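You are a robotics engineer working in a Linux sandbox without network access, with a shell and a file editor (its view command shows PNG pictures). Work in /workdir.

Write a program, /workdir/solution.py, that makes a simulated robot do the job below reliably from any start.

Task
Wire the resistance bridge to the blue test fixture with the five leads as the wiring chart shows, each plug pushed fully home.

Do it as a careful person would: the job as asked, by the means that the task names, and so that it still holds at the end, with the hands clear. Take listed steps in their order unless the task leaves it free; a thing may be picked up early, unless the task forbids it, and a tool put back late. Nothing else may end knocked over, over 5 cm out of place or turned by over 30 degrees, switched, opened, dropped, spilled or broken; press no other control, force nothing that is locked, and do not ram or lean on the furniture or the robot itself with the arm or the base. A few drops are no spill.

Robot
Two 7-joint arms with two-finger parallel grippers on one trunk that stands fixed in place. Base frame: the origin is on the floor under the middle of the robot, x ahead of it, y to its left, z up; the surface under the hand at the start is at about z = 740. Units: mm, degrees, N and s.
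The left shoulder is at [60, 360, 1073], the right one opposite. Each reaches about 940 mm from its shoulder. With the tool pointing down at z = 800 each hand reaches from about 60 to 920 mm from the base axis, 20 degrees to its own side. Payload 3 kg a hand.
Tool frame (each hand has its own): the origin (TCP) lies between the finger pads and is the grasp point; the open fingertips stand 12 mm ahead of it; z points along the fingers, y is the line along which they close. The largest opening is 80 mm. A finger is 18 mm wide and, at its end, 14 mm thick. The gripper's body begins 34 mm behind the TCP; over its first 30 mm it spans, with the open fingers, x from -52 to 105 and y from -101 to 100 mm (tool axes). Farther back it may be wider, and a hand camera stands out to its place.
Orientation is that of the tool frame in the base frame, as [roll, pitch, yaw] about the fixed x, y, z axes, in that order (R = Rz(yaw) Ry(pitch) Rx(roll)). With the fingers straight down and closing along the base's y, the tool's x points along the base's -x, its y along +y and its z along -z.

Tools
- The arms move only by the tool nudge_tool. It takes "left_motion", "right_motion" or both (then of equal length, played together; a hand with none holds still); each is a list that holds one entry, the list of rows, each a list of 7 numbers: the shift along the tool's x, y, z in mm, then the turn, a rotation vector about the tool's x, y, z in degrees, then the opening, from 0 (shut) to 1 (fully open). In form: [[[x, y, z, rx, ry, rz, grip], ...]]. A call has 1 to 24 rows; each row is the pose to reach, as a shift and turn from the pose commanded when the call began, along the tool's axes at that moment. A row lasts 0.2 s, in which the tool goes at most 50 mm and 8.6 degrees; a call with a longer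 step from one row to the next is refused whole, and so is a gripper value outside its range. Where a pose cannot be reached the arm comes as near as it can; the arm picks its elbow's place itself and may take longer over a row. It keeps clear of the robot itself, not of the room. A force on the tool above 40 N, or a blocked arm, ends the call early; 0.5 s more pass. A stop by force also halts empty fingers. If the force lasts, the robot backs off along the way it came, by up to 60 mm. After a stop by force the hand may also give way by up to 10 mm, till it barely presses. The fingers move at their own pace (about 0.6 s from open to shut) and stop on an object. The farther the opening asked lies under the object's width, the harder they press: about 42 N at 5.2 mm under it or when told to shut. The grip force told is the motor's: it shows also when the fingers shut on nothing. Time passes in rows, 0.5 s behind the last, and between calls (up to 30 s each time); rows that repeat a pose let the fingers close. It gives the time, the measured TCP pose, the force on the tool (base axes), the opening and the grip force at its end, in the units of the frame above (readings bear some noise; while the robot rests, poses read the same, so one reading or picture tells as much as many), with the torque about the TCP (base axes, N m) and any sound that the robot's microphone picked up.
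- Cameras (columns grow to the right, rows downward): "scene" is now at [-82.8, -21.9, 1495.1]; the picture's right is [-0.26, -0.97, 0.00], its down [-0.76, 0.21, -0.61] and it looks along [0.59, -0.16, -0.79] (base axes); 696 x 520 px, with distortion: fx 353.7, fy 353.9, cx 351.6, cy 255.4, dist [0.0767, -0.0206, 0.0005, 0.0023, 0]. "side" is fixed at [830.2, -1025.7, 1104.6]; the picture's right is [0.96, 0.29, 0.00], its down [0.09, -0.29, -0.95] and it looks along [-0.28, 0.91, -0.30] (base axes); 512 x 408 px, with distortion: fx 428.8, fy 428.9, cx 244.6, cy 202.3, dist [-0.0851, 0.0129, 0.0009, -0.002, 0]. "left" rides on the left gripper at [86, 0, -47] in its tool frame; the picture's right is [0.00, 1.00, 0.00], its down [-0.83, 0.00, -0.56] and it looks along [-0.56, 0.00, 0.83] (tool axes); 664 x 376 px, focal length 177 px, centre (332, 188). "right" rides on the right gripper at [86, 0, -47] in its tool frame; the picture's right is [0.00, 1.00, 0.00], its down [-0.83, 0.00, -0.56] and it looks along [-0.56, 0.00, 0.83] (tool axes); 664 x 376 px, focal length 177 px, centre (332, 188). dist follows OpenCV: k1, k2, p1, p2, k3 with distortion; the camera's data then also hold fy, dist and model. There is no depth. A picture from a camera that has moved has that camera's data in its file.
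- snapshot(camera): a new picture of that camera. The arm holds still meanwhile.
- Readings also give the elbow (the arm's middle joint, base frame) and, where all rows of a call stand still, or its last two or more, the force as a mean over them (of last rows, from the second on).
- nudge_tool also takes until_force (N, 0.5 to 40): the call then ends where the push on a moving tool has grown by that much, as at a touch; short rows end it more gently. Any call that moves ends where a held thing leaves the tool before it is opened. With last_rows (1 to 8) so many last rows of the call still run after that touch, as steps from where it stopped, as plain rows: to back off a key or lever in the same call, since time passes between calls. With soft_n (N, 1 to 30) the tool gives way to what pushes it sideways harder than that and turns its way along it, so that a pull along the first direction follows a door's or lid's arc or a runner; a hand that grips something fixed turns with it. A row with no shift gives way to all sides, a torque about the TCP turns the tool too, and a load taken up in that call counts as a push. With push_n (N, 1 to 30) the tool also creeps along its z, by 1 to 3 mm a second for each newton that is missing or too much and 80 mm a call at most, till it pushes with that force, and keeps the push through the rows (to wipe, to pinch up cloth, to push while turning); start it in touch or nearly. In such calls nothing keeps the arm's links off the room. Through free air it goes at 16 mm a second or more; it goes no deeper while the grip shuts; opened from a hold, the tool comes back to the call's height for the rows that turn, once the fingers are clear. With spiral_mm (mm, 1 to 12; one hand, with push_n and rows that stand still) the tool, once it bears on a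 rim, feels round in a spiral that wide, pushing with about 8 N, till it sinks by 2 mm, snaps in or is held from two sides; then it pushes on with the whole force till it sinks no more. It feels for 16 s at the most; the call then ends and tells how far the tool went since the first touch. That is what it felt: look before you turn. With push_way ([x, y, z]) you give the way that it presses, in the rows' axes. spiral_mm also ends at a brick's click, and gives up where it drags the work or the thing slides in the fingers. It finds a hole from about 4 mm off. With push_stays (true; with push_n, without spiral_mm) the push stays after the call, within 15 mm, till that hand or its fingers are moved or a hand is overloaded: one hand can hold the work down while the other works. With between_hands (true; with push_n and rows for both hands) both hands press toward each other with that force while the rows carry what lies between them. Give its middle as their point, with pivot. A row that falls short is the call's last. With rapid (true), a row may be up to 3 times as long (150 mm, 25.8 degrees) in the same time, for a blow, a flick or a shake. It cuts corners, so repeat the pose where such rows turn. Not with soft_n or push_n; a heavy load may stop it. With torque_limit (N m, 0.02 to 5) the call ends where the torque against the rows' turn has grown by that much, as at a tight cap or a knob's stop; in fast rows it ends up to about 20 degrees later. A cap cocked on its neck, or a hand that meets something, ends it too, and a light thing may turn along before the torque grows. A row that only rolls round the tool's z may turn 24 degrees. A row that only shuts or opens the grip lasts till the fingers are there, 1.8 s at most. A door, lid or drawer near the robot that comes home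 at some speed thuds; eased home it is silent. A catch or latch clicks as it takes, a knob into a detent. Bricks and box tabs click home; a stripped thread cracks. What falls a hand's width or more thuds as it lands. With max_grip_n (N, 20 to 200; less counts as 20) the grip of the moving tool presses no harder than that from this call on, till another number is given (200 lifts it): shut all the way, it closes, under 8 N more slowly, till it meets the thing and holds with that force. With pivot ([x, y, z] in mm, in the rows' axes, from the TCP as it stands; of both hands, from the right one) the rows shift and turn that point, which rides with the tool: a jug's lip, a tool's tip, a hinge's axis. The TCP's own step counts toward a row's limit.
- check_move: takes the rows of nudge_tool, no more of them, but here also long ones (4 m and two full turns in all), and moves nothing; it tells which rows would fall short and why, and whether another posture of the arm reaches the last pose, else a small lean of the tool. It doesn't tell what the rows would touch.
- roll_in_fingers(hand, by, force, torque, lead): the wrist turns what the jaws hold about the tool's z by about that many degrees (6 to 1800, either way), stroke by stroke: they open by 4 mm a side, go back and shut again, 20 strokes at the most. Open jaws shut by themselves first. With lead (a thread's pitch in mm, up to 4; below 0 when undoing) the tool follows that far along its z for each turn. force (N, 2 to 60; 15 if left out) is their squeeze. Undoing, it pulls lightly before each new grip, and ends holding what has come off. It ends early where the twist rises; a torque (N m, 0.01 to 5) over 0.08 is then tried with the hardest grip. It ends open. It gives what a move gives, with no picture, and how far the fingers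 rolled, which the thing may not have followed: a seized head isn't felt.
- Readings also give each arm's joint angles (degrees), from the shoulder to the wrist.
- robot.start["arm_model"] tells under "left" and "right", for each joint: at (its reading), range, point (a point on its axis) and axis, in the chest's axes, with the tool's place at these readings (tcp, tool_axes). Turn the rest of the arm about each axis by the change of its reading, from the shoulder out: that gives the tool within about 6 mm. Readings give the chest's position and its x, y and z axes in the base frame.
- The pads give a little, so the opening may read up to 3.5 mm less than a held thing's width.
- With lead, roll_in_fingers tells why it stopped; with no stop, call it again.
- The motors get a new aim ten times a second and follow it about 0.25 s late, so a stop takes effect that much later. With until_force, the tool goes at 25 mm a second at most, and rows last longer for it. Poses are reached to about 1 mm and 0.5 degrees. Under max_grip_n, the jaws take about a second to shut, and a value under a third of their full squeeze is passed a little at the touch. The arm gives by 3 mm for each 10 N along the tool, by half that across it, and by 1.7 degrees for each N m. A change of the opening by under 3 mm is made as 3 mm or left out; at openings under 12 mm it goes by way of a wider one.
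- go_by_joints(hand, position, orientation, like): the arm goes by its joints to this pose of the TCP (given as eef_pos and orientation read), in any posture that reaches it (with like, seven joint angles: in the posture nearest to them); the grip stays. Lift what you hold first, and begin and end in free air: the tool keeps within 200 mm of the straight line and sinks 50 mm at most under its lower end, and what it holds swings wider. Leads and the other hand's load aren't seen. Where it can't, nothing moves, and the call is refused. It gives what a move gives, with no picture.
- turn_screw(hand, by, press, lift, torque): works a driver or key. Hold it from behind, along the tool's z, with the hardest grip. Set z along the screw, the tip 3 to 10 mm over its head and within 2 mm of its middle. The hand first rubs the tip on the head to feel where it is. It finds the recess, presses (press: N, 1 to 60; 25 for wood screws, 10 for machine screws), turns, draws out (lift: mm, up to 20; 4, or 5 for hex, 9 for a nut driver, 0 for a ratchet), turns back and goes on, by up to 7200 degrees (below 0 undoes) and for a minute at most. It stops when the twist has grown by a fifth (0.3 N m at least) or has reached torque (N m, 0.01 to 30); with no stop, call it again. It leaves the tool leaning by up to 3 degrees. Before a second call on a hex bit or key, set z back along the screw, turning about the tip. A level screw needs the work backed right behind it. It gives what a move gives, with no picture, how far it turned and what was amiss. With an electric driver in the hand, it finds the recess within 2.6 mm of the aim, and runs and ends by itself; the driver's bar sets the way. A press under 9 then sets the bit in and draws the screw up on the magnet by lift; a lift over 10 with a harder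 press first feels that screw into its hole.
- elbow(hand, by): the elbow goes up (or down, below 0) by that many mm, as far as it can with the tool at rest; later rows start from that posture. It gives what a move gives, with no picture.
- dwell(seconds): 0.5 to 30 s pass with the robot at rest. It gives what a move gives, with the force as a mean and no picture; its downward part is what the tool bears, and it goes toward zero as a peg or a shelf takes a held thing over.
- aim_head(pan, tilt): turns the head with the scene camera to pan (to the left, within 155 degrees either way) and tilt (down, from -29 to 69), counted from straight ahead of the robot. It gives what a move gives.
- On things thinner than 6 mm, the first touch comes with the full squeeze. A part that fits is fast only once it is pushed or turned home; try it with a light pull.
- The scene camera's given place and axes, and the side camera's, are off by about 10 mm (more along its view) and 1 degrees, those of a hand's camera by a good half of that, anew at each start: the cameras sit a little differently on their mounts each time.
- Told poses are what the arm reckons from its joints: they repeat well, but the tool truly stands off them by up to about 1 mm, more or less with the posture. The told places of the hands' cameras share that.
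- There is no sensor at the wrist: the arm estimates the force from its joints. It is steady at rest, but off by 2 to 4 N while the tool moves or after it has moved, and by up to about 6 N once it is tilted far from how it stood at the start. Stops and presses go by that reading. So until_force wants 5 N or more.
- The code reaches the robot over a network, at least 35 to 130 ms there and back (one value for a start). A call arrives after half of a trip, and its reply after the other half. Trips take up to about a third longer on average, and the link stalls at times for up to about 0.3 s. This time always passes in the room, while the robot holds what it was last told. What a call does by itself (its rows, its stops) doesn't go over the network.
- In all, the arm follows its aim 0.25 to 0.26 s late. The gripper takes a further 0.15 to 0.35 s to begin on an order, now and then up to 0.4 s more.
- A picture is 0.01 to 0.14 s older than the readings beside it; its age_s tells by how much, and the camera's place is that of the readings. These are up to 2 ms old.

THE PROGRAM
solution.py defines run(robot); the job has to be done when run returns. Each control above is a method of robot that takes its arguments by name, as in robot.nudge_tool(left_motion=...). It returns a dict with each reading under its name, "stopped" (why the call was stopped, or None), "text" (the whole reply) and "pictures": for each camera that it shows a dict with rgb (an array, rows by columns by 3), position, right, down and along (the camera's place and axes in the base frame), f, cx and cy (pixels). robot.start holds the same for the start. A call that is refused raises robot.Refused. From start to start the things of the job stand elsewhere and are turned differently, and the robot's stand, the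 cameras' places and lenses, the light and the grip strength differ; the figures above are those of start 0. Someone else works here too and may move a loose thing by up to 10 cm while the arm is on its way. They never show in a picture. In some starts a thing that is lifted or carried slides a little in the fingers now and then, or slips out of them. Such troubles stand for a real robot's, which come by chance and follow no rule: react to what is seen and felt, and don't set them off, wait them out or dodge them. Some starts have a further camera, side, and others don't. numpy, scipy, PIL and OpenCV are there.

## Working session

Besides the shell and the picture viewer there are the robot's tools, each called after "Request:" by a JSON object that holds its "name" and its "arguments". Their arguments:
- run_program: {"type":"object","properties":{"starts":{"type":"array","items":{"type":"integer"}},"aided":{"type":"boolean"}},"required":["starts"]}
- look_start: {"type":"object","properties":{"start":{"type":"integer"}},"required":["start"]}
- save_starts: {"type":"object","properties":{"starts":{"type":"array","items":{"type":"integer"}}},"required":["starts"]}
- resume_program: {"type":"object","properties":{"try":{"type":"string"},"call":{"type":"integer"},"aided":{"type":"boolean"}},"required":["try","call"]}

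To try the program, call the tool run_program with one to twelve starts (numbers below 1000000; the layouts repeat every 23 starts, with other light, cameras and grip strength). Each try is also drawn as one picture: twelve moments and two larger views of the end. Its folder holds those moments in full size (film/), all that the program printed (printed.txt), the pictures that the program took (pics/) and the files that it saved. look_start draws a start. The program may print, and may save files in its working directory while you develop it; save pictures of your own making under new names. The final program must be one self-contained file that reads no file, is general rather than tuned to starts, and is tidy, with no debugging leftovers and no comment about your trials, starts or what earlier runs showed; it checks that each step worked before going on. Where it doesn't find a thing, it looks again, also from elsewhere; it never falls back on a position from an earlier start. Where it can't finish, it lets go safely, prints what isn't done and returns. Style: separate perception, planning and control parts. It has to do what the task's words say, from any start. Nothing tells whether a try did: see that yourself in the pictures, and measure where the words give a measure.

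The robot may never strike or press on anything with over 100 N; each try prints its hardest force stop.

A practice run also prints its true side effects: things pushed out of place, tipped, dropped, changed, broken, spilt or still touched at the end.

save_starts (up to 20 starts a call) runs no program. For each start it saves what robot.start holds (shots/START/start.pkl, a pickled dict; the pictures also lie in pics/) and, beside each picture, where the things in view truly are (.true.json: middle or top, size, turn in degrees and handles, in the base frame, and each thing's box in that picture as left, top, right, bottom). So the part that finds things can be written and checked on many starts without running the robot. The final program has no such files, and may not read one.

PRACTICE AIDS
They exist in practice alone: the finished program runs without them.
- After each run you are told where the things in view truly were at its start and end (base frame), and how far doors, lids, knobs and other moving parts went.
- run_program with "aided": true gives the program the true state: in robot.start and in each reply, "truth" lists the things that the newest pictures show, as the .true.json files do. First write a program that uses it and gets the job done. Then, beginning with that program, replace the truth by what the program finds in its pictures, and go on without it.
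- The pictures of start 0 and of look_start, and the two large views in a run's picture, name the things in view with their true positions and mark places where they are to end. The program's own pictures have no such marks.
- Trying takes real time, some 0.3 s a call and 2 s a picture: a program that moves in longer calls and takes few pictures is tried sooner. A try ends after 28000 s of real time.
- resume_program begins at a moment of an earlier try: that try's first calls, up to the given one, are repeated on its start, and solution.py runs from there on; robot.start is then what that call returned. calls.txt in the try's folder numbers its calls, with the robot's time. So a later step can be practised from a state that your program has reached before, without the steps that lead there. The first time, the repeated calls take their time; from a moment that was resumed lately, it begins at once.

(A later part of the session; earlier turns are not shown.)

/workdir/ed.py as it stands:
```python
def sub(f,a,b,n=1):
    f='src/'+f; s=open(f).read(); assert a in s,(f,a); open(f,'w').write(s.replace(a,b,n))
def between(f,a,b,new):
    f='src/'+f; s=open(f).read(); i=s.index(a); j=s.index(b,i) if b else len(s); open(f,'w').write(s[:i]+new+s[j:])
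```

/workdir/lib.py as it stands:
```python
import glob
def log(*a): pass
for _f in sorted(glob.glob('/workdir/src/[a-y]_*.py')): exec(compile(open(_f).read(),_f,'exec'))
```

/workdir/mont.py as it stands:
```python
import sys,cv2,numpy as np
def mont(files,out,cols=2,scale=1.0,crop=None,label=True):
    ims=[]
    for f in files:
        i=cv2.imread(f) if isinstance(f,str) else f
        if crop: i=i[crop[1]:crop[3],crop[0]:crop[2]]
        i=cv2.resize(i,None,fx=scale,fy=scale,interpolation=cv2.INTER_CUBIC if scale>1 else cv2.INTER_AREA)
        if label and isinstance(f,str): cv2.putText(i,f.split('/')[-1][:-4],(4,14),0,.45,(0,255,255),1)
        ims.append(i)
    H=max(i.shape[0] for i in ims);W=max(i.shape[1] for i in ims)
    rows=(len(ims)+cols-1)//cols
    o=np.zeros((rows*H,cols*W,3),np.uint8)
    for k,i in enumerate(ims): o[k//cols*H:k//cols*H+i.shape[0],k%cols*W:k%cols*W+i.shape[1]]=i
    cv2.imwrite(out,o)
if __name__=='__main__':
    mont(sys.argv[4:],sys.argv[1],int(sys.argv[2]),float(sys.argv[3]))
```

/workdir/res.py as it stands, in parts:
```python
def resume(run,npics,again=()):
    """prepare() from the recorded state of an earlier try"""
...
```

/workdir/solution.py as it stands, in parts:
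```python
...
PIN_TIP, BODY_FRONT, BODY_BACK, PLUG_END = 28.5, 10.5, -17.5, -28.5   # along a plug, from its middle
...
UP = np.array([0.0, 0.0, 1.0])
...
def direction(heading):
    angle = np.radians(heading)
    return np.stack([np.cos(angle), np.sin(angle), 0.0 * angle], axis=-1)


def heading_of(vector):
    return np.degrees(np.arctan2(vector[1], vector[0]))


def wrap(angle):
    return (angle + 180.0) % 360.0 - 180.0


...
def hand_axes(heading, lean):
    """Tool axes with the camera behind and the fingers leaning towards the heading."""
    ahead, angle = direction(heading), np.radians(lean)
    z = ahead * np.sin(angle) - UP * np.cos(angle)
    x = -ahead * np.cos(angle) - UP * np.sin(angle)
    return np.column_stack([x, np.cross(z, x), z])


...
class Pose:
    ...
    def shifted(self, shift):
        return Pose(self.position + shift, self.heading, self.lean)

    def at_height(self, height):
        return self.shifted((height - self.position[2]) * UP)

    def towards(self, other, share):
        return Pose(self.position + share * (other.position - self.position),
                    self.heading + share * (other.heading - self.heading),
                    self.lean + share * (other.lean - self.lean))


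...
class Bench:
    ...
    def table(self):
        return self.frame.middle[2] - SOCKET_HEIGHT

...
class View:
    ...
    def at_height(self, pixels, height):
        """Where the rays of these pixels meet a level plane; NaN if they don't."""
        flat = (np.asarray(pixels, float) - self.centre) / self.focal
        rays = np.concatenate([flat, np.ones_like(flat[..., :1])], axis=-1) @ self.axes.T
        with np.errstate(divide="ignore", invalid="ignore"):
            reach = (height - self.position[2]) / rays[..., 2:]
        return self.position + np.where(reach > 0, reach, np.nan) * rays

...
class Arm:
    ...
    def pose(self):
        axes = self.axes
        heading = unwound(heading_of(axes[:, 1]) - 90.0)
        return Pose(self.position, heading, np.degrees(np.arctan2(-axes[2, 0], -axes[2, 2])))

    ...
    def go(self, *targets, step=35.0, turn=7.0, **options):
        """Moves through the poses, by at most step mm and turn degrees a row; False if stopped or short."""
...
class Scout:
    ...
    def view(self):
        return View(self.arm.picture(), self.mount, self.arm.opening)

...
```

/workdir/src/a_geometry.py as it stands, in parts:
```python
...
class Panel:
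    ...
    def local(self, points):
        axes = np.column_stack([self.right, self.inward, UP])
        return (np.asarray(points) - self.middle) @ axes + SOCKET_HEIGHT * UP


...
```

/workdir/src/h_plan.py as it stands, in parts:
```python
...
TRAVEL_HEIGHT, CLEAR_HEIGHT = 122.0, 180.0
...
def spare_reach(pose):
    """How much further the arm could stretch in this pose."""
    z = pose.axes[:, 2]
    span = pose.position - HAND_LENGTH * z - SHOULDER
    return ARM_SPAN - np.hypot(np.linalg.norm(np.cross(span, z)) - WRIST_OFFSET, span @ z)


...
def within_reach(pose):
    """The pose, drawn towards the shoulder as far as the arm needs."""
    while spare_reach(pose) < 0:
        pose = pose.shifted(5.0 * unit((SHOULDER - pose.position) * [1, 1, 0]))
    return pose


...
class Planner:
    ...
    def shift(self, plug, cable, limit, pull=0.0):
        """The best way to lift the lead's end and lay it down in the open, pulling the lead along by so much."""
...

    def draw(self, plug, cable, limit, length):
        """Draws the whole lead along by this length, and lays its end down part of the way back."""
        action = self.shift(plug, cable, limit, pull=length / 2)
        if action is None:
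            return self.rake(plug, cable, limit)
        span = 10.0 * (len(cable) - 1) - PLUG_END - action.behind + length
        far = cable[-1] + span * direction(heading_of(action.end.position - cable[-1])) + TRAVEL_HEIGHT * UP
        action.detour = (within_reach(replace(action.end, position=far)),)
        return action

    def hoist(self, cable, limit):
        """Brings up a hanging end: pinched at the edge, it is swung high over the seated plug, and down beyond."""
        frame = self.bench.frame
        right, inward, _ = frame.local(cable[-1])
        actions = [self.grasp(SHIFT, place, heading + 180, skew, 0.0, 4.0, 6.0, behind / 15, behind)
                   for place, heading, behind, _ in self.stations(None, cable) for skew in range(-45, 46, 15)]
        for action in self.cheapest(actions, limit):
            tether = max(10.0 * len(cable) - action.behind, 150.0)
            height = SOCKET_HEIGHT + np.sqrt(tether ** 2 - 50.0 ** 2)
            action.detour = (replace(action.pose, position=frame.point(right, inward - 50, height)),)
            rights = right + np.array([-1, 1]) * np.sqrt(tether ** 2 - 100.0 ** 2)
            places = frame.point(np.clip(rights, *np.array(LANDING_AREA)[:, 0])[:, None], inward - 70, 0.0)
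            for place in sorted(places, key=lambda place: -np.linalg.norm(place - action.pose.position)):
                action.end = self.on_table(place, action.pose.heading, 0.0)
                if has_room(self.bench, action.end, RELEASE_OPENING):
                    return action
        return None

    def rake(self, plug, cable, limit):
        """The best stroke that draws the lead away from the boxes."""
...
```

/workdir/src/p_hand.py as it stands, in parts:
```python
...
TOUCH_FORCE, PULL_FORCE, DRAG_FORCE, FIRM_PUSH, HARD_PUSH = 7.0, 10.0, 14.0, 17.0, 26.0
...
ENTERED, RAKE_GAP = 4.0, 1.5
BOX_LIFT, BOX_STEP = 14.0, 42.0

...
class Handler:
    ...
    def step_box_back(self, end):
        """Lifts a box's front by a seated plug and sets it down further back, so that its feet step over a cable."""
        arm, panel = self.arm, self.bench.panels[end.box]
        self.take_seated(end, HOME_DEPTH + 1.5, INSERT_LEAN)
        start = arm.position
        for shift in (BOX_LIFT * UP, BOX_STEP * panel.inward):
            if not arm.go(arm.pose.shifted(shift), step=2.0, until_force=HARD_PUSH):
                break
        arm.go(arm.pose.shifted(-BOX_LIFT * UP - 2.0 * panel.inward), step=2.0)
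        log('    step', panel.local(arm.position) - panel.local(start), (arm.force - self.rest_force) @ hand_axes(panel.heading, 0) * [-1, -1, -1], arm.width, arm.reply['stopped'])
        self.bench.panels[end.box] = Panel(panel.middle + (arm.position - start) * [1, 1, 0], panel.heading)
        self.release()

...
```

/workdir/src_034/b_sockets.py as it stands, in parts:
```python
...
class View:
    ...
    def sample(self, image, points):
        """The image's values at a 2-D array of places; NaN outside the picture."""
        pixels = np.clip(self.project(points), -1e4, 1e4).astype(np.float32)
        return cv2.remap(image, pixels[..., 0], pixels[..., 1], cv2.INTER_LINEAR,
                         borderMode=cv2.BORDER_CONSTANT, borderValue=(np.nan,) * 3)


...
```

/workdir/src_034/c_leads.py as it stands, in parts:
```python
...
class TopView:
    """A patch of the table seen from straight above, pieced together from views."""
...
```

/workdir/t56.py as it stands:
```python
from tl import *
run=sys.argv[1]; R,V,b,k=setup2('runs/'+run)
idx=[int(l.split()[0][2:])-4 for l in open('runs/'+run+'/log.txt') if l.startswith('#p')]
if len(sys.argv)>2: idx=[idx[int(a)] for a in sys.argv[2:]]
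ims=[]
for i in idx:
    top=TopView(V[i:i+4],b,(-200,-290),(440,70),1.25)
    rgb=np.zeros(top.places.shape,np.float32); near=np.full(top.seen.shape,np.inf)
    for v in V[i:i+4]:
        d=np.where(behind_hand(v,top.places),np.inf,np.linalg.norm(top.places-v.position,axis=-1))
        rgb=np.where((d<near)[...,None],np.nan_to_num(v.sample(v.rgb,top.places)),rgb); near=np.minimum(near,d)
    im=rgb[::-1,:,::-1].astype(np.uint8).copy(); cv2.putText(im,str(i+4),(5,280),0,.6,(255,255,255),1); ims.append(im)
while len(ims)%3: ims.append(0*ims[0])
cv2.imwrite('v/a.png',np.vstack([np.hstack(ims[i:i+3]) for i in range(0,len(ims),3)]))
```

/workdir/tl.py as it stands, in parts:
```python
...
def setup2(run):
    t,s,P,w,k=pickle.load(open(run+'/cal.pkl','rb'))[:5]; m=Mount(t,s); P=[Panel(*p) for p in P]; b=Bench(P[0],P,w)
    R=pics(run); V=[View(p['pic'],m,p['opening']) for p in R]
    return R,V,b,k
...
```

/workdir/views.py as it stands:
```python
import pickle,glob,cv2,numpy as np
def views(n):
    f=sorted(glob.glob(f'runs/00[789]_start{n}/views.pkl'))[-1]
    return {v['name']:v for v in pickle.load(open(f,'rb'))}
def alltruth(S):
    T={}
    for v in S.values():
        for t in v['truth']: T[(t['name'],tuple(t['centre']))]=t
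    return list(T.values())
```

View /workdir/v/a.png

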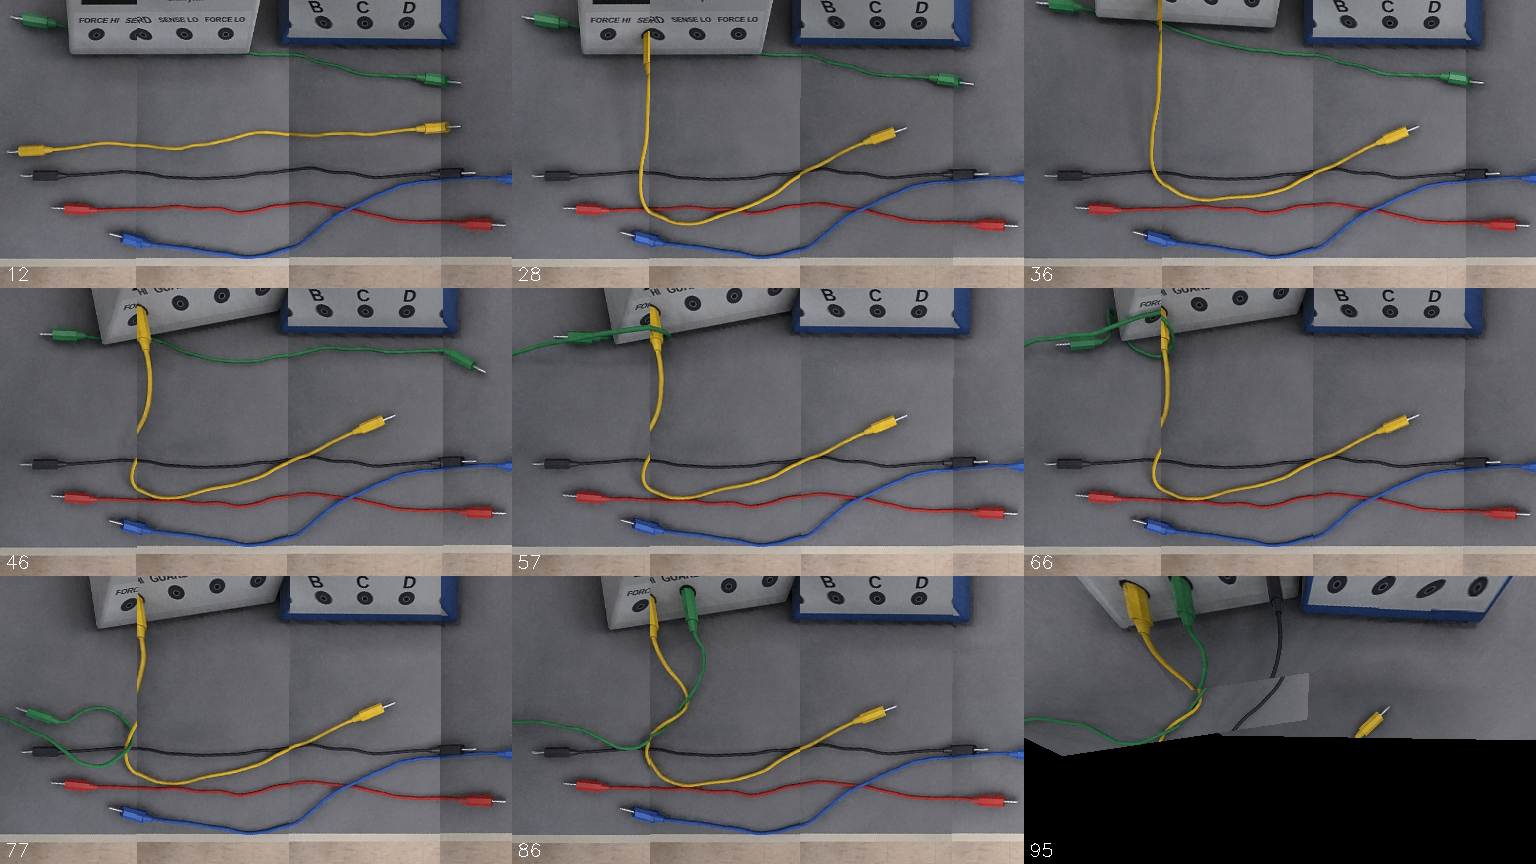

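```bash
cd /workdir && cat > t70.py <<'E'
from tl import *
ims=[]
for a in sys.argv[1:]:
    run,js=a.split(':'); R,V,b,k=setup2('runs/'+run)
    idx=[int(l.split()[0][2:])-4 for l in open('runs/'+run+'/log.txt') if l.startswith('#p')]
    for j in js.split(','):
        i=idx[int(j)]
        vs=sorted(V[i:i+4],key=lambda v:b.frame.local(v.position)[0])
        top=TopView(vs[:1],b,(-200,-100),(40,110),0.6)
        im=np.nan_to_num(vs[0].sample(vs[0].rgb,top.places))[::-1,:,::-1].astype(np.uint8).copy()
        for y in range(-100,110,50):
            r=int((110-y)/0.6); cv2.line(im,(0,r),(12,r),(0,255,255),1); cv2.putText(im,str(y),(14,r+4),0,.4,(0,255,255),1)
        cv2.putText(im,run[-3:]+' %d'%(i+4),(250,340),0,.6,(255,255,255),1); ims.append(im)
while len(ims)%4: ims.append(0*ims[0])
cv2.imwrite('v/a.png',np.vstack([np.hstack(ims[i:i+4]) for i in range(0,len(ims),4)]))
E
python t70.py 036_start270:2,3,4,5 036_start201:2,3,4,5 036_start247:1,2,3,4
```

```text
(no output)
```

View /workdir/v/a.png

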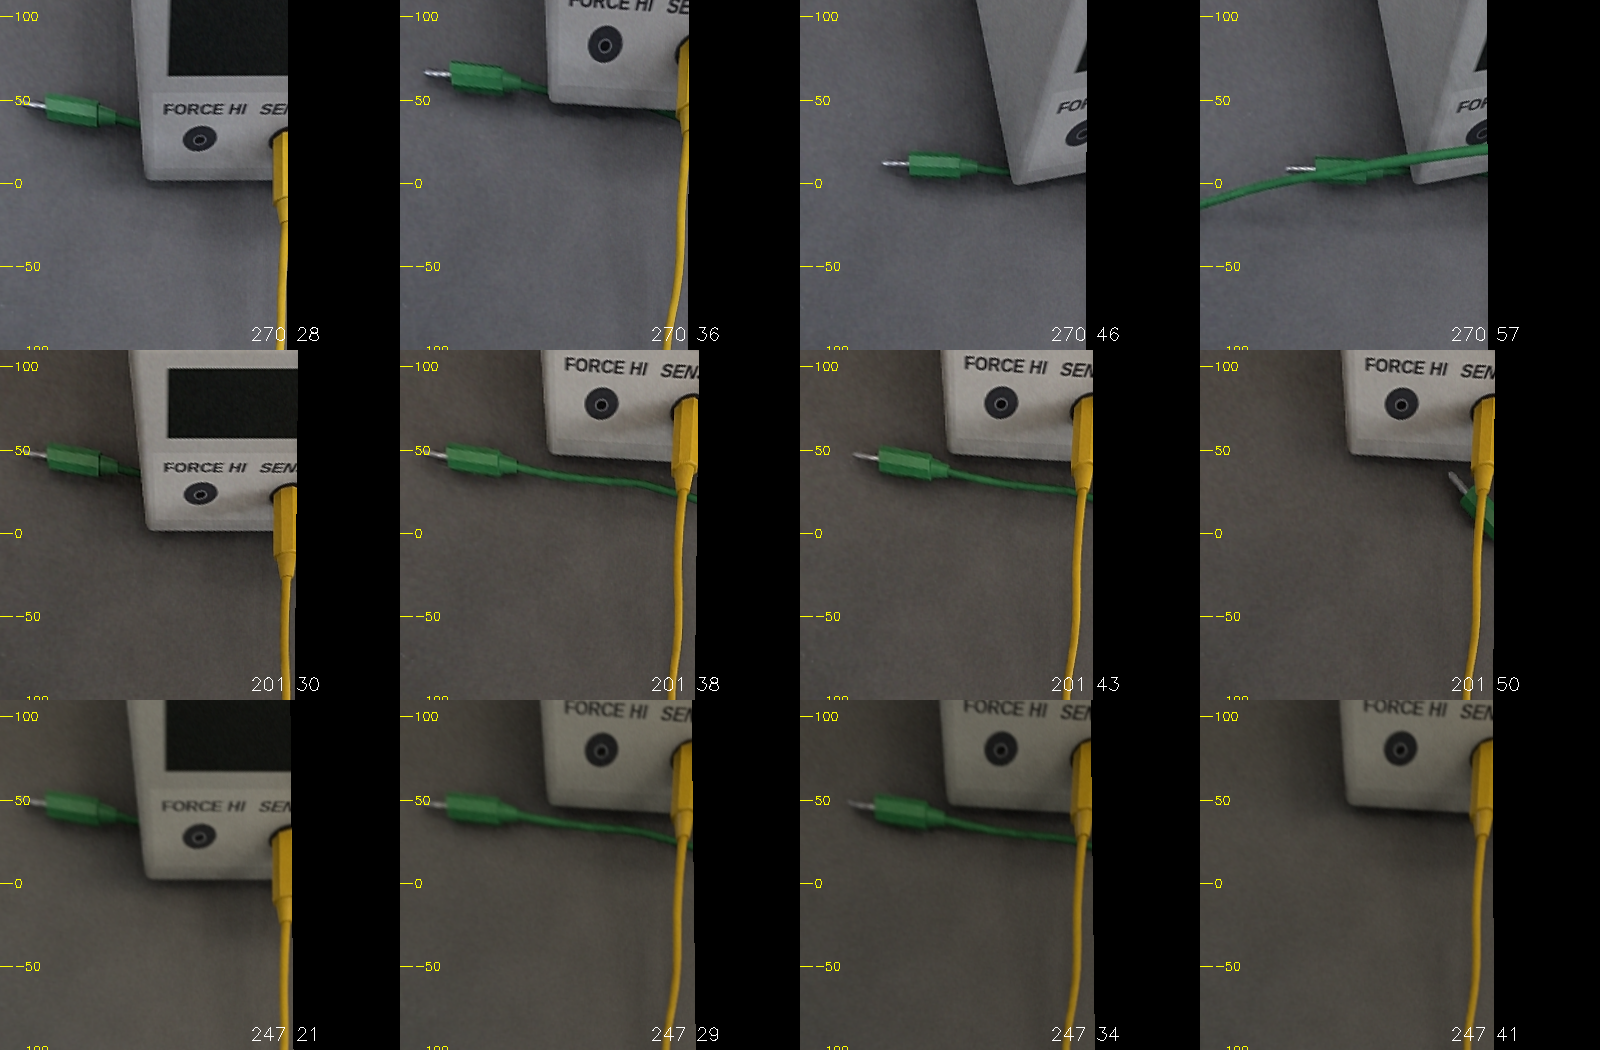

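```bash
cd /workdir && ls runs/036_start270 | head; sed -n '112,124p;174,184p' runs/036_start270/calls.txt | cut -c1-260; cat ed.py
```

```text
cal.pkl
calls.txt
film
film.png
log.txt
pics
pics.pkl
printed.txt
solution.py
state.pkl
112 173.2 s nudge_tool
113 173.2 s snapshot
114 175.0 s nudge_tool
115 175.0 s snapshot
116 176.0 s nudge_tool
117 177.6 s nudge_tool
118 177.7 s snapshot
119 181.3 s nudge_tool
120 181.3 s snapshot
121 183.1 s nudge_tool
122 183.1 s snapshot
123 184.9 s nudge_tool
124 184.9 s snapshot
174 282.1 s nudge_tool
175 283.4 s nudge_tool
176 284.8 s nudge_tool
177 287.5 s nudge_tool
178 290.1 s nudge_tool
179 291.1 s nudge_tool
180 292.3 s nudge_tool
181 293.6 s nudge_tool
182 294.6 s nudge_tool
183 294.6 s snapshot
184 296.2 s nudge_tool
def sub(f,a,b,n=1):
    f='src/'+f; s=open(f).read(); assert a in s,(f,a); open(f,'w').write(s.replace(a,b,n))
def between(f,a,b,new):
    f='src/'+f; s=open(f).read(); i=s.index(a); j=s.index(b,i) if b else len(s); open(f,'w').write(s[:i]+new+s[j:])
```

```bash
cd /workdir && cat res.py; echo -----; cat res2.py; echo ----; cat e14.py; cat tl.py
```

```text
def resume(run,npics,again=()):
    """prepare() from the recorded state of an earlier try"""
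    def prepare(self):
        import glob
        d='/workdir/runs/'+run; R=[]
        with open(d+'/pics.pkl','rb') as f:
            for _ in range(13): p=pickle.load(f); p['pic']['rgb']=cv2.imdecode(p['pic']['rgb'],cv2.IMREAD_UNCHANGED); R.append(p)
        t,s,P,w,k=pickle.load(open(d+'/cal.pkl','rb')); sc=self.scout; sc.mount=Mount(t,s); P=[Panel(*p) for p in P]
        sc.faces=[Face(View(R[k-2+i]['pic'],sc.mount,24.),P[i],LABEL_HEIGHTS[i]) for i in (0,1)]
        with open(d+'/state.pkl','rb') as f:
            while True:
                st=pickle.load(f)
                if st[0]==npics: break
        sc.bench=self.bench=Bench(P[0],[Panel(*p) for p in st[2]],w,dict(st[3])); self.handler=Handler(self.arm,sc); self.handler.aim=st[4]
        self.arm.opening=RELEASE_OPENING
        self.ends=[End(*e) for e in working_order(dict(red=(0,1),yellow=(1,0),green=(2,4),blue=(3,2),black=(4,3)))]
        for e in self.ends: e.at_socket=(e.box,e.index) in again
        pickle.dump((t,s,[(p.middle,p.heading) for p in P],w,0),open('cal.pkl','wb'))
    Job.prepare=prepare
-----
def resume2(run,pk,missing,panels=None):
    def prepare(self):
        import json
        t,s,P,w,k,names,starts=pickle.load(open('/workdir/'+pk,'rb')); sc=self.scout; sc.mount=Mount(t,s); P=[Panel(*p) for p in P]
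        def load(n):
            j=json.load(open(f'/workdir/runs/{run}/pics/{n}_right.json')); j['rgb']=cv2.imread(f'/workdir/runs/{run}/pics/{n}_right.png')[...,::-1]; return View(j,sc.mount,24.)
        sc.faces=[Face(load(names[k+4+i]),P[i],LABEL_HEIGHTS[i]) for i in (0,1)]
        self.ends=[End(*e) for e in working_order(dict(red=(0,1),yellow=(1,0),green=(2,4),blue=(3,2),black=(4,3)))]
        sc.bench=self.bench=Bench(P[0],list(P),w,{(e.box,e.index):e.colour for e in self.ends if (e.box,e.index) not in missing})
        for n,p in (panels or {}).items(): self.bench.panels[n]=p
        self.handler=Handler(self.arm,sc); self.arm.opening=RELEASE_OPENING; self.stepped={0}
        pickle.dump((t,s,[(p.middle,p.heading) for p in P],w,0),open('cal.pkl','wb'))
        sc.find_boxes()
    Job.prepare=prepare
----
resume2('030_start216','t52_216.pkl',[(1,2)])
from lib import *
from views import *
from mont import mont
import pickle,sys,time
np.set_printoptions(precision=1,suppress=True,linewidth=200)
cal=pickle.load(open('cal.pkl','rb'))
def setup(n):
    S=views(n); m=Mount(*cal[n][:2]); P=[Panel(*p) for p in cal[n][2]]; b=Bench(P[0],P)
    v=View(S['over']['pic'],m)
    G=P[0].point(np.arange(-150,400,5.)[None,:,None],np.arange(-250,-60,5.)[:,None,None],0)
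    mat=np.nanmedian(v.sample(v.rgb,G).reshape(-1,3),axis=0); b.white=mat/mat.mean()
    return S,m,b
BGR=dict(red=(0,0,255),yellow=(0,220,255),green=(0,200,0),blue=(255,80,0),black=(160,160,160),pin=(255,255,255))
def draw(top,plugs=(),paths=()):
    im=sum(top.lead_mask(c)[...,None]*np.array(BGR[c])*.8 for c in COLOURS)+(~top.seen)[...,None]*np.array([50,0,50])
    im=np.clip(im,0,255).astype(np.uint8)
    for p in plugs:
        a,b=top.pixels(p.along(-17.5)),top.pixels(p.along(28.5)); cv2.line(im,tuple(np.round(a).astype(int)),tuple(np.round(b).astype(int)),(255,0,255),1)
    for p in paths:
        for q in top.pixels(p): cv2.circle(im,tuple(np.round(q).astype(int)),1,(255,255,255),-1)
    return im[::-1].copy()
import glob
def pics(run):
    out=[]
    with open(run+'/pics.pkl','rb') as f:
        while True:
            try: p=pickle.load(f)
            except EOFError: return out
            p['pic']['rgb']=cv2.imdecode(p['pic']['rgb'],cv2.IMREAD_UNCHANGED); out.append(p)
def setup2(run):
    t,s,P,w,k=pickle.load(open(run+'/cal.pkl','rb'))[:5]; m=Mount(t,s); P=[Panel(*p) for p in P]; b=Bench(P[0],P,w)
    R=pics(run); V=[View(p['pic'],m,p['opening']) for p in R]
    return R,V,b,k
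def upright(v): return cv2.cvtColor(v.rgb[::-1,::-1].astype(np.uint8),cv2.COLOR_RGB2BGR)
```

```bash
cd /workdir && cp -r src src_036 && cat > /tmp/p1.py <<'E'
from ed import *
sub('p_hand.py','BOX_LIFT, BOX_STEP = 14.0, 42.0','BOX_LIFT, BOX_STEP = 20.0, 42.0')
sub('p_hand.py','''                break
        arm.go(arm.pose.shifted(-BOX_LIFT * UP - 2.0 * panel.inward), step=2.0)
''','''                break
            log('    stage', panel.local(arm.position) - panel.local(start), (arm.force - self.rest_force) @ hand_axes(panel.heading, 0) * [-1, -1, -1], arm.pose.lean, arm.width, self.scout.view() and '')
        arm.go(arm.pose.at_height(start[2]).shifted(-2.0 * panel.inward), step=2.0, until_force=HARD_PUSH)
''')
E
PYTHONPATH=. python /tmp/p1.py && cat > e15.py <<'E'
resume('036_start270',28)
MAX_ROUNDS=5
E
./mk.sh dbg2.py res.py e15.py && python -c "import ast;ast.parse(open('solution.py').read())"
```

```text
(no output)
```

Request:
{"name": "resume_program", "arguments": {"try": "036_start270", "call": 100}}

```text
start 270: the program ran to its end; ended at 427 s after 156 calls; force stops 1, the hardest at 40 N; side effects: none; picture: runs/037_start270/film.png
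truly, at the start (base frame, mm): blue test lead middle [590.0, -299.0, 744.0]; blue banana plug middle [402.0, -142.0, 746.0], turned 29.0 degrees; blue banana plug middle [799.0, -436.0, 746.0], turned 43.0 degrees; red test lead middle [556.0, -251.0, 742.0]; red banana plug middle [379.0, -65.0, 746.0], turned 41.0 degrees; red banana plug middle [726.0, -442.0, 746.0], turned 43.0 degrees; black test lead middle [563.0, -191.0, 742.0]; black banana plug middle [381.0, -9.0, 746.0], turned 45.0 degrees; black banana plug middle [745.0, -371.0, 746.0], turned 46.0 degrees; yellow test lead middle [582.0, -147.0, 742.0]; yellow banana plug middle [391.0, 25.0, 746.0], turned 48.0 degrees; yellow banana plug middle [772.0, -318.0, 746.0], turned 48.0 degrees; green test lead middle [662.0, -71.0, 742.0]; green banana plug middle [509.0, 135.0, 747.0], turned 37.0 degrees; green banana plug middle [814.0, -277.0, 746.0], turned 37.0 degrees; resistance bridge middle [643.0, 47.0, 792.0], turned -45.0 degrees
truly, at the end (base frame, mm): blue test lead middle [590.0, -299.0, 743.0]; blue banana plug middle [404.0, -141.0, 747.0], turned 29.0 degrees; blue banana plug middle [800.0, -435.0, 746.0], turned 43.0 degrees; red test lead middle [556.0, -251.0, 742.0]; red banana plug middle [379.0, -65.0, 746.0], turned 41.0 degrees; red banana plug middle [726.0, -442.0, 746.0], turned 43.0 degrees; black test lead middle [562.0, -191.0, 742.0]; black banana plug middle [381.0, -10.0, 747.0], turned 45.0 degrees; black banana plug middle [745.0, -371.0, 747.0], turned 46.0 degrees; yellow test lead middle [534.0, -139.0, 751.0]; yellow banana plug middle [583.0, 44.0, 780.0], turned -49.0 degrees; yellow banana plug middle [701.0, -278.0, 747.0], turned 69.0 degrees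; green test lead middle [716.0, -197.0, 742.0]; green banana plug middle [558.0, -12.0, 747.0], turned 22.0 degrees; green banana plug middle [816.0, -401.0, 747.0], turned -2.0 degrees; test fixture middle [837.0, -131.0, 785.0], turned -46.0 degrees
Not done: the black lead to socket 5 of the bridge
Not done: the yellow lead to socket 1 of the fixture
Not done: the blue lead to socket 4 of the bridge
Not done: the red lead to socket 2 of the fixture
Not done: the green lead to socket 3 of the bridge
Not done: the blue lead to socket 3 of the fixture
Not done: the black lead to socket 4 of the fixture
Not done: the red lead to socket 1 of the bridge
Not done: the green lead to socket 5 of the fixture
```

```bash
cd /workdir && grep -v -E '^\s+(push|follow|hangs|rock|enter|spiral|measure)' runs/037_start270/log.txt | cut -c1-170 | head -60; python t70.py 037_start270:1,2,3,4 2>&1 | tail -3
```

```text
unhook the green lead to socket 3 of the bridge
#p4 c8 the yellow lead to socket 2 of the bridge t=154
    down [ 0.1  0.4 -0.2] [-1.6 -0.9  1.1] False [-76.4 -70.7 114.3 118.7 111.9  47.8 -71.3]
    stage [ 0.7  3.  19.5] [ 10.1   5.9 -17.5] 26.100034477050013 11.7 
    stage [ 1.1 45.5 18.3] [-15.4  -4.4  -8.1] 25.90003428950914 11.9 
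    step [ 0.7 44.1  2.3] [-12.1  -4.6  -5.8] 11.7 None
draw 120.70926548431697
#p14 c38 the green lead to socket 5 of the fixture t=196
   plug (array([349.1, -32. ]), -53, '0.90') 
   rake 5.3 beh 10 hd -135 lean -38 op 14 [339.2 -12.5] (array([ 339.2, -110. ]), -135)
    down [ 0.4  0.4 -0.9] [-3.5 -0.4  4.8] False [-136.1  -77.   124.9   81.1  114.    55.2   82.7]
    raked [0.8 1.  1.9] [2.6 2.6 9.9] None
draw 100.61466540850799
#p19 c64 the green lead to socket 5 of the fixture t=244
   plug (array([ 344.4, -121.7]), -63, '0.90') 
   shift 3.8 beh 10 hd 116 lean 0 op 22 [ 334.9 -118.5] (array([ 426.9, -115.1]), 98)
    down [ 0.2  0.8 -0.7] [ 0.2 -0.7  5.2] False [-132.5  -74.1  121.    87.    70.4   61.2 -146.7]
    took 11.6 [ 0.1  0.6 -0.8]
draw -22.877447197031014
#p26 c94 the green lead to socket 5 of the fixture t=300
   plug (array([ 436.7, -120.1]), -88, '0.89') 
   shift 3.7 beh 2 hd -88 lean 12 op 22 [ 435.3 -118.7] (array([ 433. , -113.2]), -38)
    down [-0.1  0.6 -0.9] [-0.4  0.5  2.6] True [-144.   -89.7  109.2   62.9   69.1   68.    66.8]
    took 11.7 [-0.1  0.7 -0.9]
draw 6.635169469886854
#p33 c127 the green lead to socket 5 of the fixture t=367
   plug (array([ 438.6, -115.7]), -39, '0.90') 
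   shift 4.1 beh 10 hd -39 lean 0 op 22 [ 428.6 -116.6] (array([ 426.6, -115.5]), -78)
    down [-0.   0.5 -0.9] [-2.4  1.8  5.3] False [-146.6  -87.5  110.9   63.3   78.1   72.5   11.7]
    took 11.7 [ 0.2 -0.1 -1.1]
END wall 336
```

View /workdir/v/a.png

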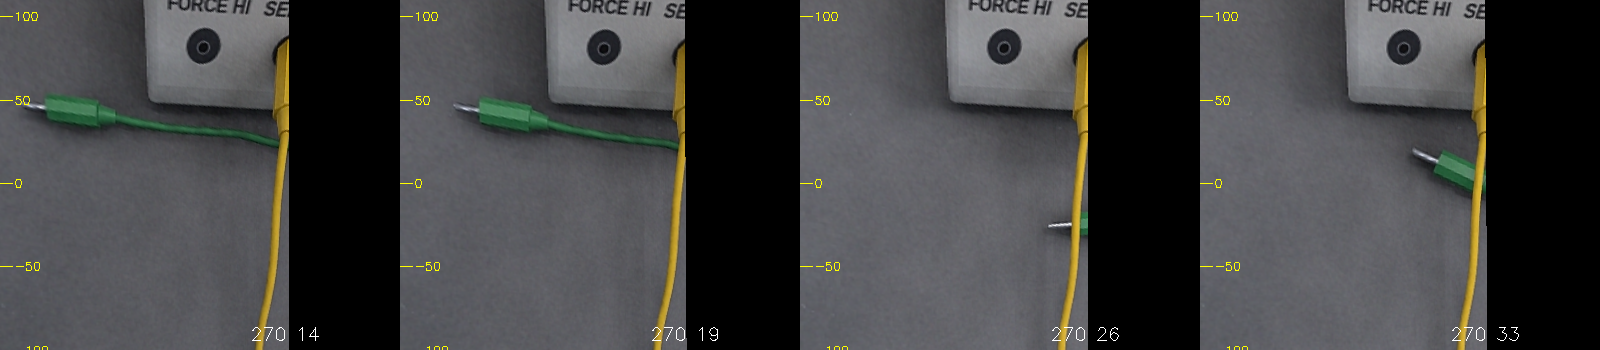

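```bash
cd /workdir && cat > /tmp/p1.py <<'E'
from ed import *
sub('p_hand.py',''', arm.width, self.scout.view() and '')''',''', arm.width)''')
between('h_plan.py','    def draw(self','    def hoist(','''    def draw(self, plug, cable, limit, length):
        """Draws the whole lead along by this length, and lays its end down part of the way back.

        Where the arm's reach ends before that, the pull swings round towards the front of the table.
        """
        action = self.shift(plug, cable, limit, pull=length / 2)
        if action is None:
            return self.rake(plug, cable, limit)
        span = 10.0 * (len(cable) - 1) - PLUG_END - action.behind + length
        way = heading_of(action.end.position - cable[-1])
        ways = way + np.linspace(0.0, 0.3, 7) * wrap(self.bench.frame.heading + 180 - way)
        stops = [replace(action.end, position=cable[-1] + span * along + TRAVEL_HEIGHT * UP) for along in direction(ways)]
        far = next((stop for stop in stops if spare_reach(stop) > 20), stops[-1])
        action.detour = (within_reach(stops[0].towards(action.end.shifted(TRAVEL_HEIGHT * UP), 0.5)), within_reach(far))
        return action

''')
E
PYTHONPATH=. python /tmp/p1.py && cat > e15.py <<'E'
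resume('036_start270',28)
MAX_ROUNDS=5
E
./mk.sh dbg2.py res.py e15.py && python -c "import ast;ast.parse(open('solution.py').read())"
```

```text
(no output)
```

Request:
{"name": "resume_program", "arguments": {"try": "036_start270", "call": 100}}

```text
start 270: the program ran to its end; ended at 494 s after 215 calls; force stops 0; side effects: none; picture: runs/038_start270/film.png
truly, at the start (base frame, mm): blue test lead middle [590.0, -299.0, 744.0]; blue banana plug middle [402.0, -142.0, 746.0], turned 29.0 degrees; blue banana plug middle [799.0, -436.0, 746.0], turned 43.0 degrees; red test lead middle [556.0, -251.0, 742.0]; red banana plug middle [379.0, -65.0, 746.0], turned 41.0 degrees; red banana plug middle [726.0, -442.0, 746.0], turned 43.0 degrees; black test lead middle [563.0, -191.0, 742.0]; black banana plug middle [381.0, -9.0, 746.0], turned 45.0 degrees; black banana plug middle [745.0, -371.0, 746.0], turned 46.0 degrees; yellow test lead middle [582.0, -147.0, 742.0]; yellow banana plug middle [391.0, 25.0, 746.0], turned 48.0 degrees; yellow banana plug middle [772.0, -318.0, 746.0], turned 48.0 degrees; green test lead middle [662.0, -71.0, 742.0]; green banana plug middle [509.0, 135.0, 747.0], turned 37.0 degrees; green banana plug middle [814.0, -277.0, 746.0], turned 37.0 degrees; resistance bridge middle [643.0, 47.0, 792.0], turned -45.0 degrees
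truly, at the end (base frame, mm): blue test lead middle [590.0, -299.0, 743.0]; blue banana plug middle [404.0, -141.0, 747.0], turned 29.0 degrees; blue banana plug middle [800.0, -435.0, 747.0], turned 44.0 degrees; red test lead middle [555.0, -252.0, 742.0]; red banana plug middle [379.0, -65.0, 746.0], turned 42.0 degrees; red banana plug middle [726.0, -442.0, 746.0], turned 43.0 degrees; black test lead middle [558.0, -199.0, 751.0]; black banana plug middle [670.0, -50.0, 780.0], turned -48.0 degrees; black banana plug middle [690.0, -317.0, 747.0], turned 74.0 degrees; yellow test lead middle [537.0, -142.0, 750.0]; yellow banana plug middle [586.0, 43.0, 780.0], turned -47.0 degrees; yellow banana plug middle [704.0, -278.0, 747.0], turned 73.0 degrees; green test lead middle [633.0, -200.0, 750.0]; green banana plug middle [614.0, 13.0, 780.0], turned -47.0 degrees; green banana plug middle [797.0, -384.0, 747.0], turned 52.0 degrees; test fixture middle [837.0, -131.0, 785.0], turned -46.0 degrees
Setback with the black lead to socket 5 of the bridge: the plug didn't go home
Not done: the black lead to socket 5 of the bridge
Not done: the yellow lead to socket 1 of the fixture
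Not done: the blue lead to socket 4 of the bridge
Not done: the red lead to socket 2 of the fixture
Not done: the blue lead to socket 3 of the fixture
Not done: the black lead to socket 4 of the fixture
Not done: the red lead to socket 1 of the bridge
Not done: the green lead to socket 5 of the fixture
```

```bash
cd /workdir && grep -v -E '^\s+(follow|hangs|measure)' runs/038_start270/log.txt | cut -c1-150 | tail -75; python t56.py 038_start270 1 2 3 4
```

```text
unhook the green lead to socket 3 of the bridge
#p4 c8 the yellow lead to socket 2 of the bridge t=154
    down [ 0.  -0.1 -0.4] [-1.9  0.   1.1] False [-76.4 -70.6 114.4 118.7 112.   47.5 -71.6]
    stage [ 0.2  3.  14.5] [  7.9   2.3 -19.3] 25.90013715843927 11.7
    stage [ 0.4 45.  14.4] [-14.5  -4.3 -10.8] 25.700545612796308 11.9
    step [ 0.3 43.3  1.8] [-15.6  -4.6  -8.1] 11.9 None
draw 121.64039946346301
#p12 c37 the green lead to socket 5 of the fixture t=197
   plug (array([350., -32.]), -53, '0.90') 
   rake 5.3 beh 10 hd -135 lean -38 op 14 [340.1 -12.8] (array([ 340.1, -110. ]), -135)
    down [-0.   0.8 -1.2] [-1.6 -0.1  4. ] False [-136.3  -76.8  125.2   81.2  114.3   55.2   82.5]
    raked [ 0.2 -0.1  1.9] [2.1 2.  9.2] None
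draw 100.112124628184
#p17 c63 the green lead to socket 5 of the fixture t=244
   plug (array([ 345.2, -122.9]), -68, '0.90') 
   shift 3.9 beh 10 hd 111 lean 0 op 22 [ 336.1 -118.9] (array([ 425. , -113.8]), 139)
    down [ 0.7  0.6 -0.9] [-2.1  1.9  4.8] False [-132.7  -74.5  120.7   86.4   70.3   61.8 -141.3]
    took 11.7 [ 0.4  0.  -0.8]
      SHORT  row 4 (row 4: joint 1 at its end (1 is at the shoulder); short by 0.0 mm and 6.0 degrees) [-163.3  -81.7  105.2   24.6   54.6  102.9 -148
#p26 c101 the green lead to socket 3 of the bridge t=317
   plug (array([66.7, -2.3]), 57, '0.84') 
   insert 0.4 beh 10 hd 47 lean 26 op 28 [ 69.5 -13.5] None
    down [ 0.3  0.2 -0.8] [ 0.8 -0.5  5.1] False [-94.1 -74.1 117.3 110.1 113.7  52.5 -83.8]
    took 11.7 [ 0.2  0.7 -0.9]
    enter 0.0 [ 0.6 -0.4 -0.8] aim -0.4 False
    spiral [-0.5 16.1 -0.2] it sank and bears a True
#p35 c138 the black lead to socket 5 of the bridge t=377
   plug (array([-147.4, -150.5]), 135, '0.95') 
   insert 0.0 beh 10 hd 136 lean 26 op 25 [-137.8 -150.4] None
    down [ 0.5  0.2 -0.8] [-0.1  0.4  1.6] True [ -78.6  -54.2  120.3  129.4   88.8   70.1 -155.9]
    took 11.6 [ 0.5  0.2 -0.9]
    enter 0.0 [-0.4  7.5  0.1] aim -0.6 False
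      push [ 7.4 -0.4  0.1] [-3.3  1.1  0.8] 11.6 -0.1 0.0 
      push [ 7.5 -0.4  0.1] [1.5 2.4 1.6] 11.6 -0.0 -0.1 
      push [ 7.9 -0.3  0.1] [4.6 3.  1.6] 11.6 -0.0 -0.2 
      push [ 9.  -0.2  0.3] [5.2 2.7 1.8] 11.6 -0.1 -0.2 
      push [ 9.8 -0.1 -0. ] [4.6 3.1 1.6] 11.6 -0.1 -0.2 
      push [10.3 -0.1 -0. ] [7.1 3.3 1.8] 11.6 -0.0 -0.2 
      push [10.9 -0.2 -0. ] [10.7  4.2  2. ] 11.6 -0.0 -0.3 
      push [11.2 -0.2  0.1] [12.6  4.5  2.3] 11.6 -0.0 -0.3 
      push [12.2  0.1 -0.1] [15.3  5.   2.3] 11.6 -0.0 -0.4 
      push [12.4 -0.  -0.1] [17.2  5.6  2.5] 11.6 0.1 -0.4 
      rock 2.5 [-0.2 12.5  0.5] 27.9 
      push [14.3  0.5  0.8] [15.8  5.   3.8] 11.6 0.1 1.8 
      push [14.9  0.6  1. ] [18.1  5.2  3.5] 11.6 0.1 1.9 
      rock -2.5 [ 0.5 15.2 -0.1] 23.7 
      push [16.6  1.2 -0.3] [15.6  4.2  3.1] 11.6 0.1 -2.7 
      push [16.6  1.2 -0.4] [17.3  4.2  3.1] 11.6 0.1 -2.8 
      rock 5.0 [ 1.8 17.9  3.3] 30.7 
      push [18.   1.7  3.3] [18.4  3.2  7.3] 11.6 0.2 4.4 
      rock -5.0 [ 1.9 19.4 -1.6] 20.9 
      push [19.6  1.8 -1.8] [17.7  1.4  2.7] 11.4 -0.2 -5.6 
      rock 0.0 [ 2.  20.7  0.6] 25.5 
      push [20.9  2.1  0.7] [17.7  2.7  3.5] 11.4 -0.2 -0.8 
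      push [21.7  2.1  0.9] [18.9  3.6  5.7] 11.4 -0.2 -0.8 
    left in [26.3 23.   0.1]
   MISHAP the plug didn't go home
END wall 494
```

View /workdir/v/a.png

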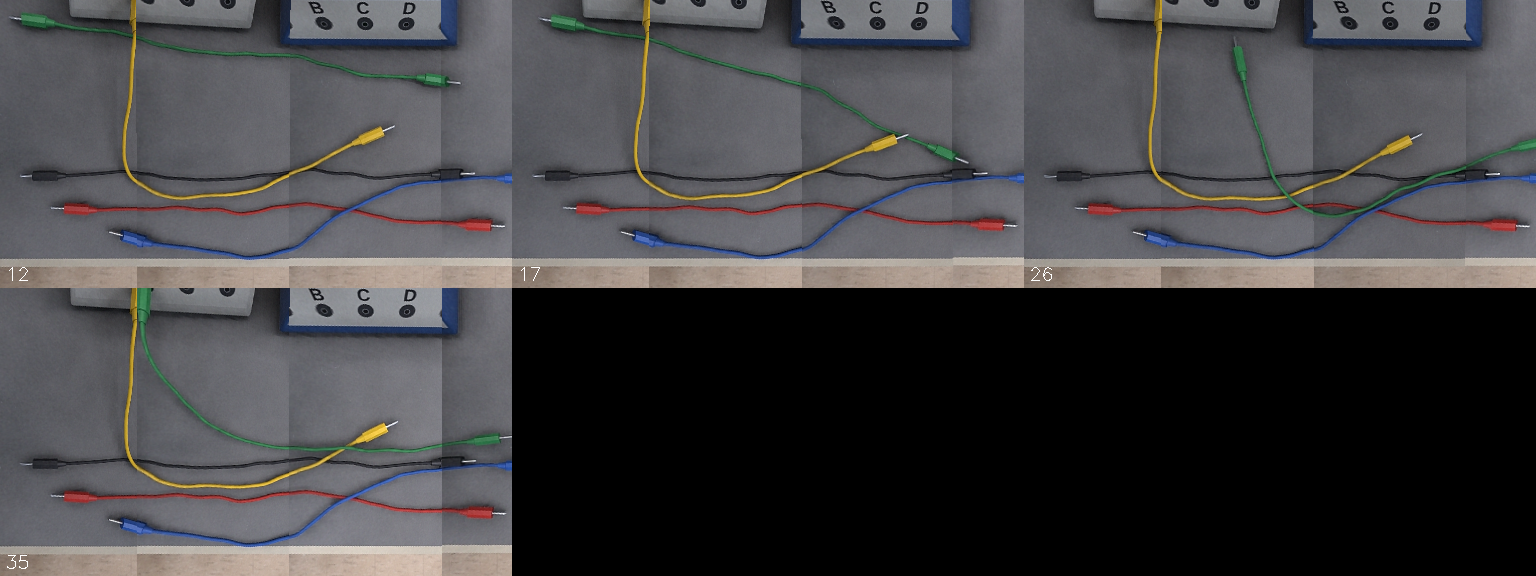

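```bash
cd /workdir && grep -v -E '^\s+(push|follow|hangs|rock|enter|spiral|measure|down)' runs/036_start270/log.txt | cut -c1-170 | tail -62; grep -c '^#p' runs/036_start270/log.txt
```

```text
    took 11.6 [ 0.2 -0.1 -0.7]
#p111 c470 the blue lead to socket 4 of the bridge t=738
   plug (array([ -39.2, -226.7]), 119, '0.89') 
   insert 0.3 beh 10 hd 119 lean 26 op 20 [ -29.5 -229.3] None
    took 11.7 [-0.5  0.3 -0.7]
#p120 c516 the red lead to socket 2 of the fixture t=809
   plug (array([ 404.4, -211.7]), -48, '0.90') 
   insert 0.0 beh 10 hd -48 lean 26 op 25 [ 395.5 -211.2] None
    took 11.6 [ 0.2  0.1 -1. ]
#p129 c574 the blue lead to socket 3 of the fixture t=900
   plug (array([ 405.6, -160.4]), -20, '0.89') 
   insert 0.0 beh 10 hd -21 lean 26 op 25 [ 397.3 -164. ] None
    took 11.7 [ 0.1 -0.3 -1. ]
#p138 c617 the black lead to socket 4 of the fixture t=973
   plug (array([ 303.9, -153.2]), -14, '0.95') 
   insert 0.0 beh 10 hd -15 lean 26 op 25 [ 296.  -157.5] None
    took 11.6 [ 0.2  0.7 -0.9]
#p147 c675 the red lead to socket 1 of the bridge t=1060
   plug (array([ -36.5, -194.4]), 91, '0.84') 
   insert 0.0 beh 10 hd 91 lean 26 op 25 [ -28.9 -201.5] None
    took 11.7 [-0.1 -0.4 -1. ]
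#p156 c730 the green lead to socket 5 of the fixture t=1138
   plug None unseen
   shift 5.5 beh 38 hd 138 lean 0 op 16 [-206.3 -112.8] (array([-133.1, -195.4]), 168)
    took 2.7 [-0.3  0.7 -0.9]
#p167 c774 the green lead to socket 5 of the fixture t=1208
   plug None unseen
   MISHAP there is no way to take it just now
#p175 c793 the green lead to socket 5 of the fixture t=1230
   plug None unseen
   MISHAP there is no way to take it just now
#p183 c812 the green lead to socket 5 of the fixture t=1251
   plug None unseen
   MISHAP there is no way to take it just now
#p191 c831 the green lead to socket 5 of the fixture t=1273
   plug None unseen
   MISHAP there is no way to take it just now
#p199 c849 the green lead to socket 5 of the fixture t=1294
   plug None unseen
   MISHAP there is no way to take it just now
#p207 c868 the green lead to socket 5 of the fixture t=1316
   plug None unseen
   MISHAP there is no way to take it just now
#p215 c887 the green lead to socket 5 of the fixture t=1338
   plug None unseen
   MISHAP there is no way to take it just now
#p223 c905 the green lead to socket 5 of the fixture t=1360
   plug None unseen
   MISHAP there is no way to take it just now
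#p231 c924 the green lead to socket 5 of the fixture t=1382
   plug None unseen
   MISHAP there is no way to take it just now
#p239 c943 the green lead to socket 5 of the fixture t=1404
   plug None unseen
   MISHAP there is no way to take it just now
#p247 c961 the green lead to socket 5 of the fixture t=1424
   plug None unseen
   MISHAP there is no way to take it just now
#p255 c980 the green lead to socket 5 of the fixture t=1446
   plug None unseen
   MISHAP there is no way to take it just now
END wall 2223
29
```

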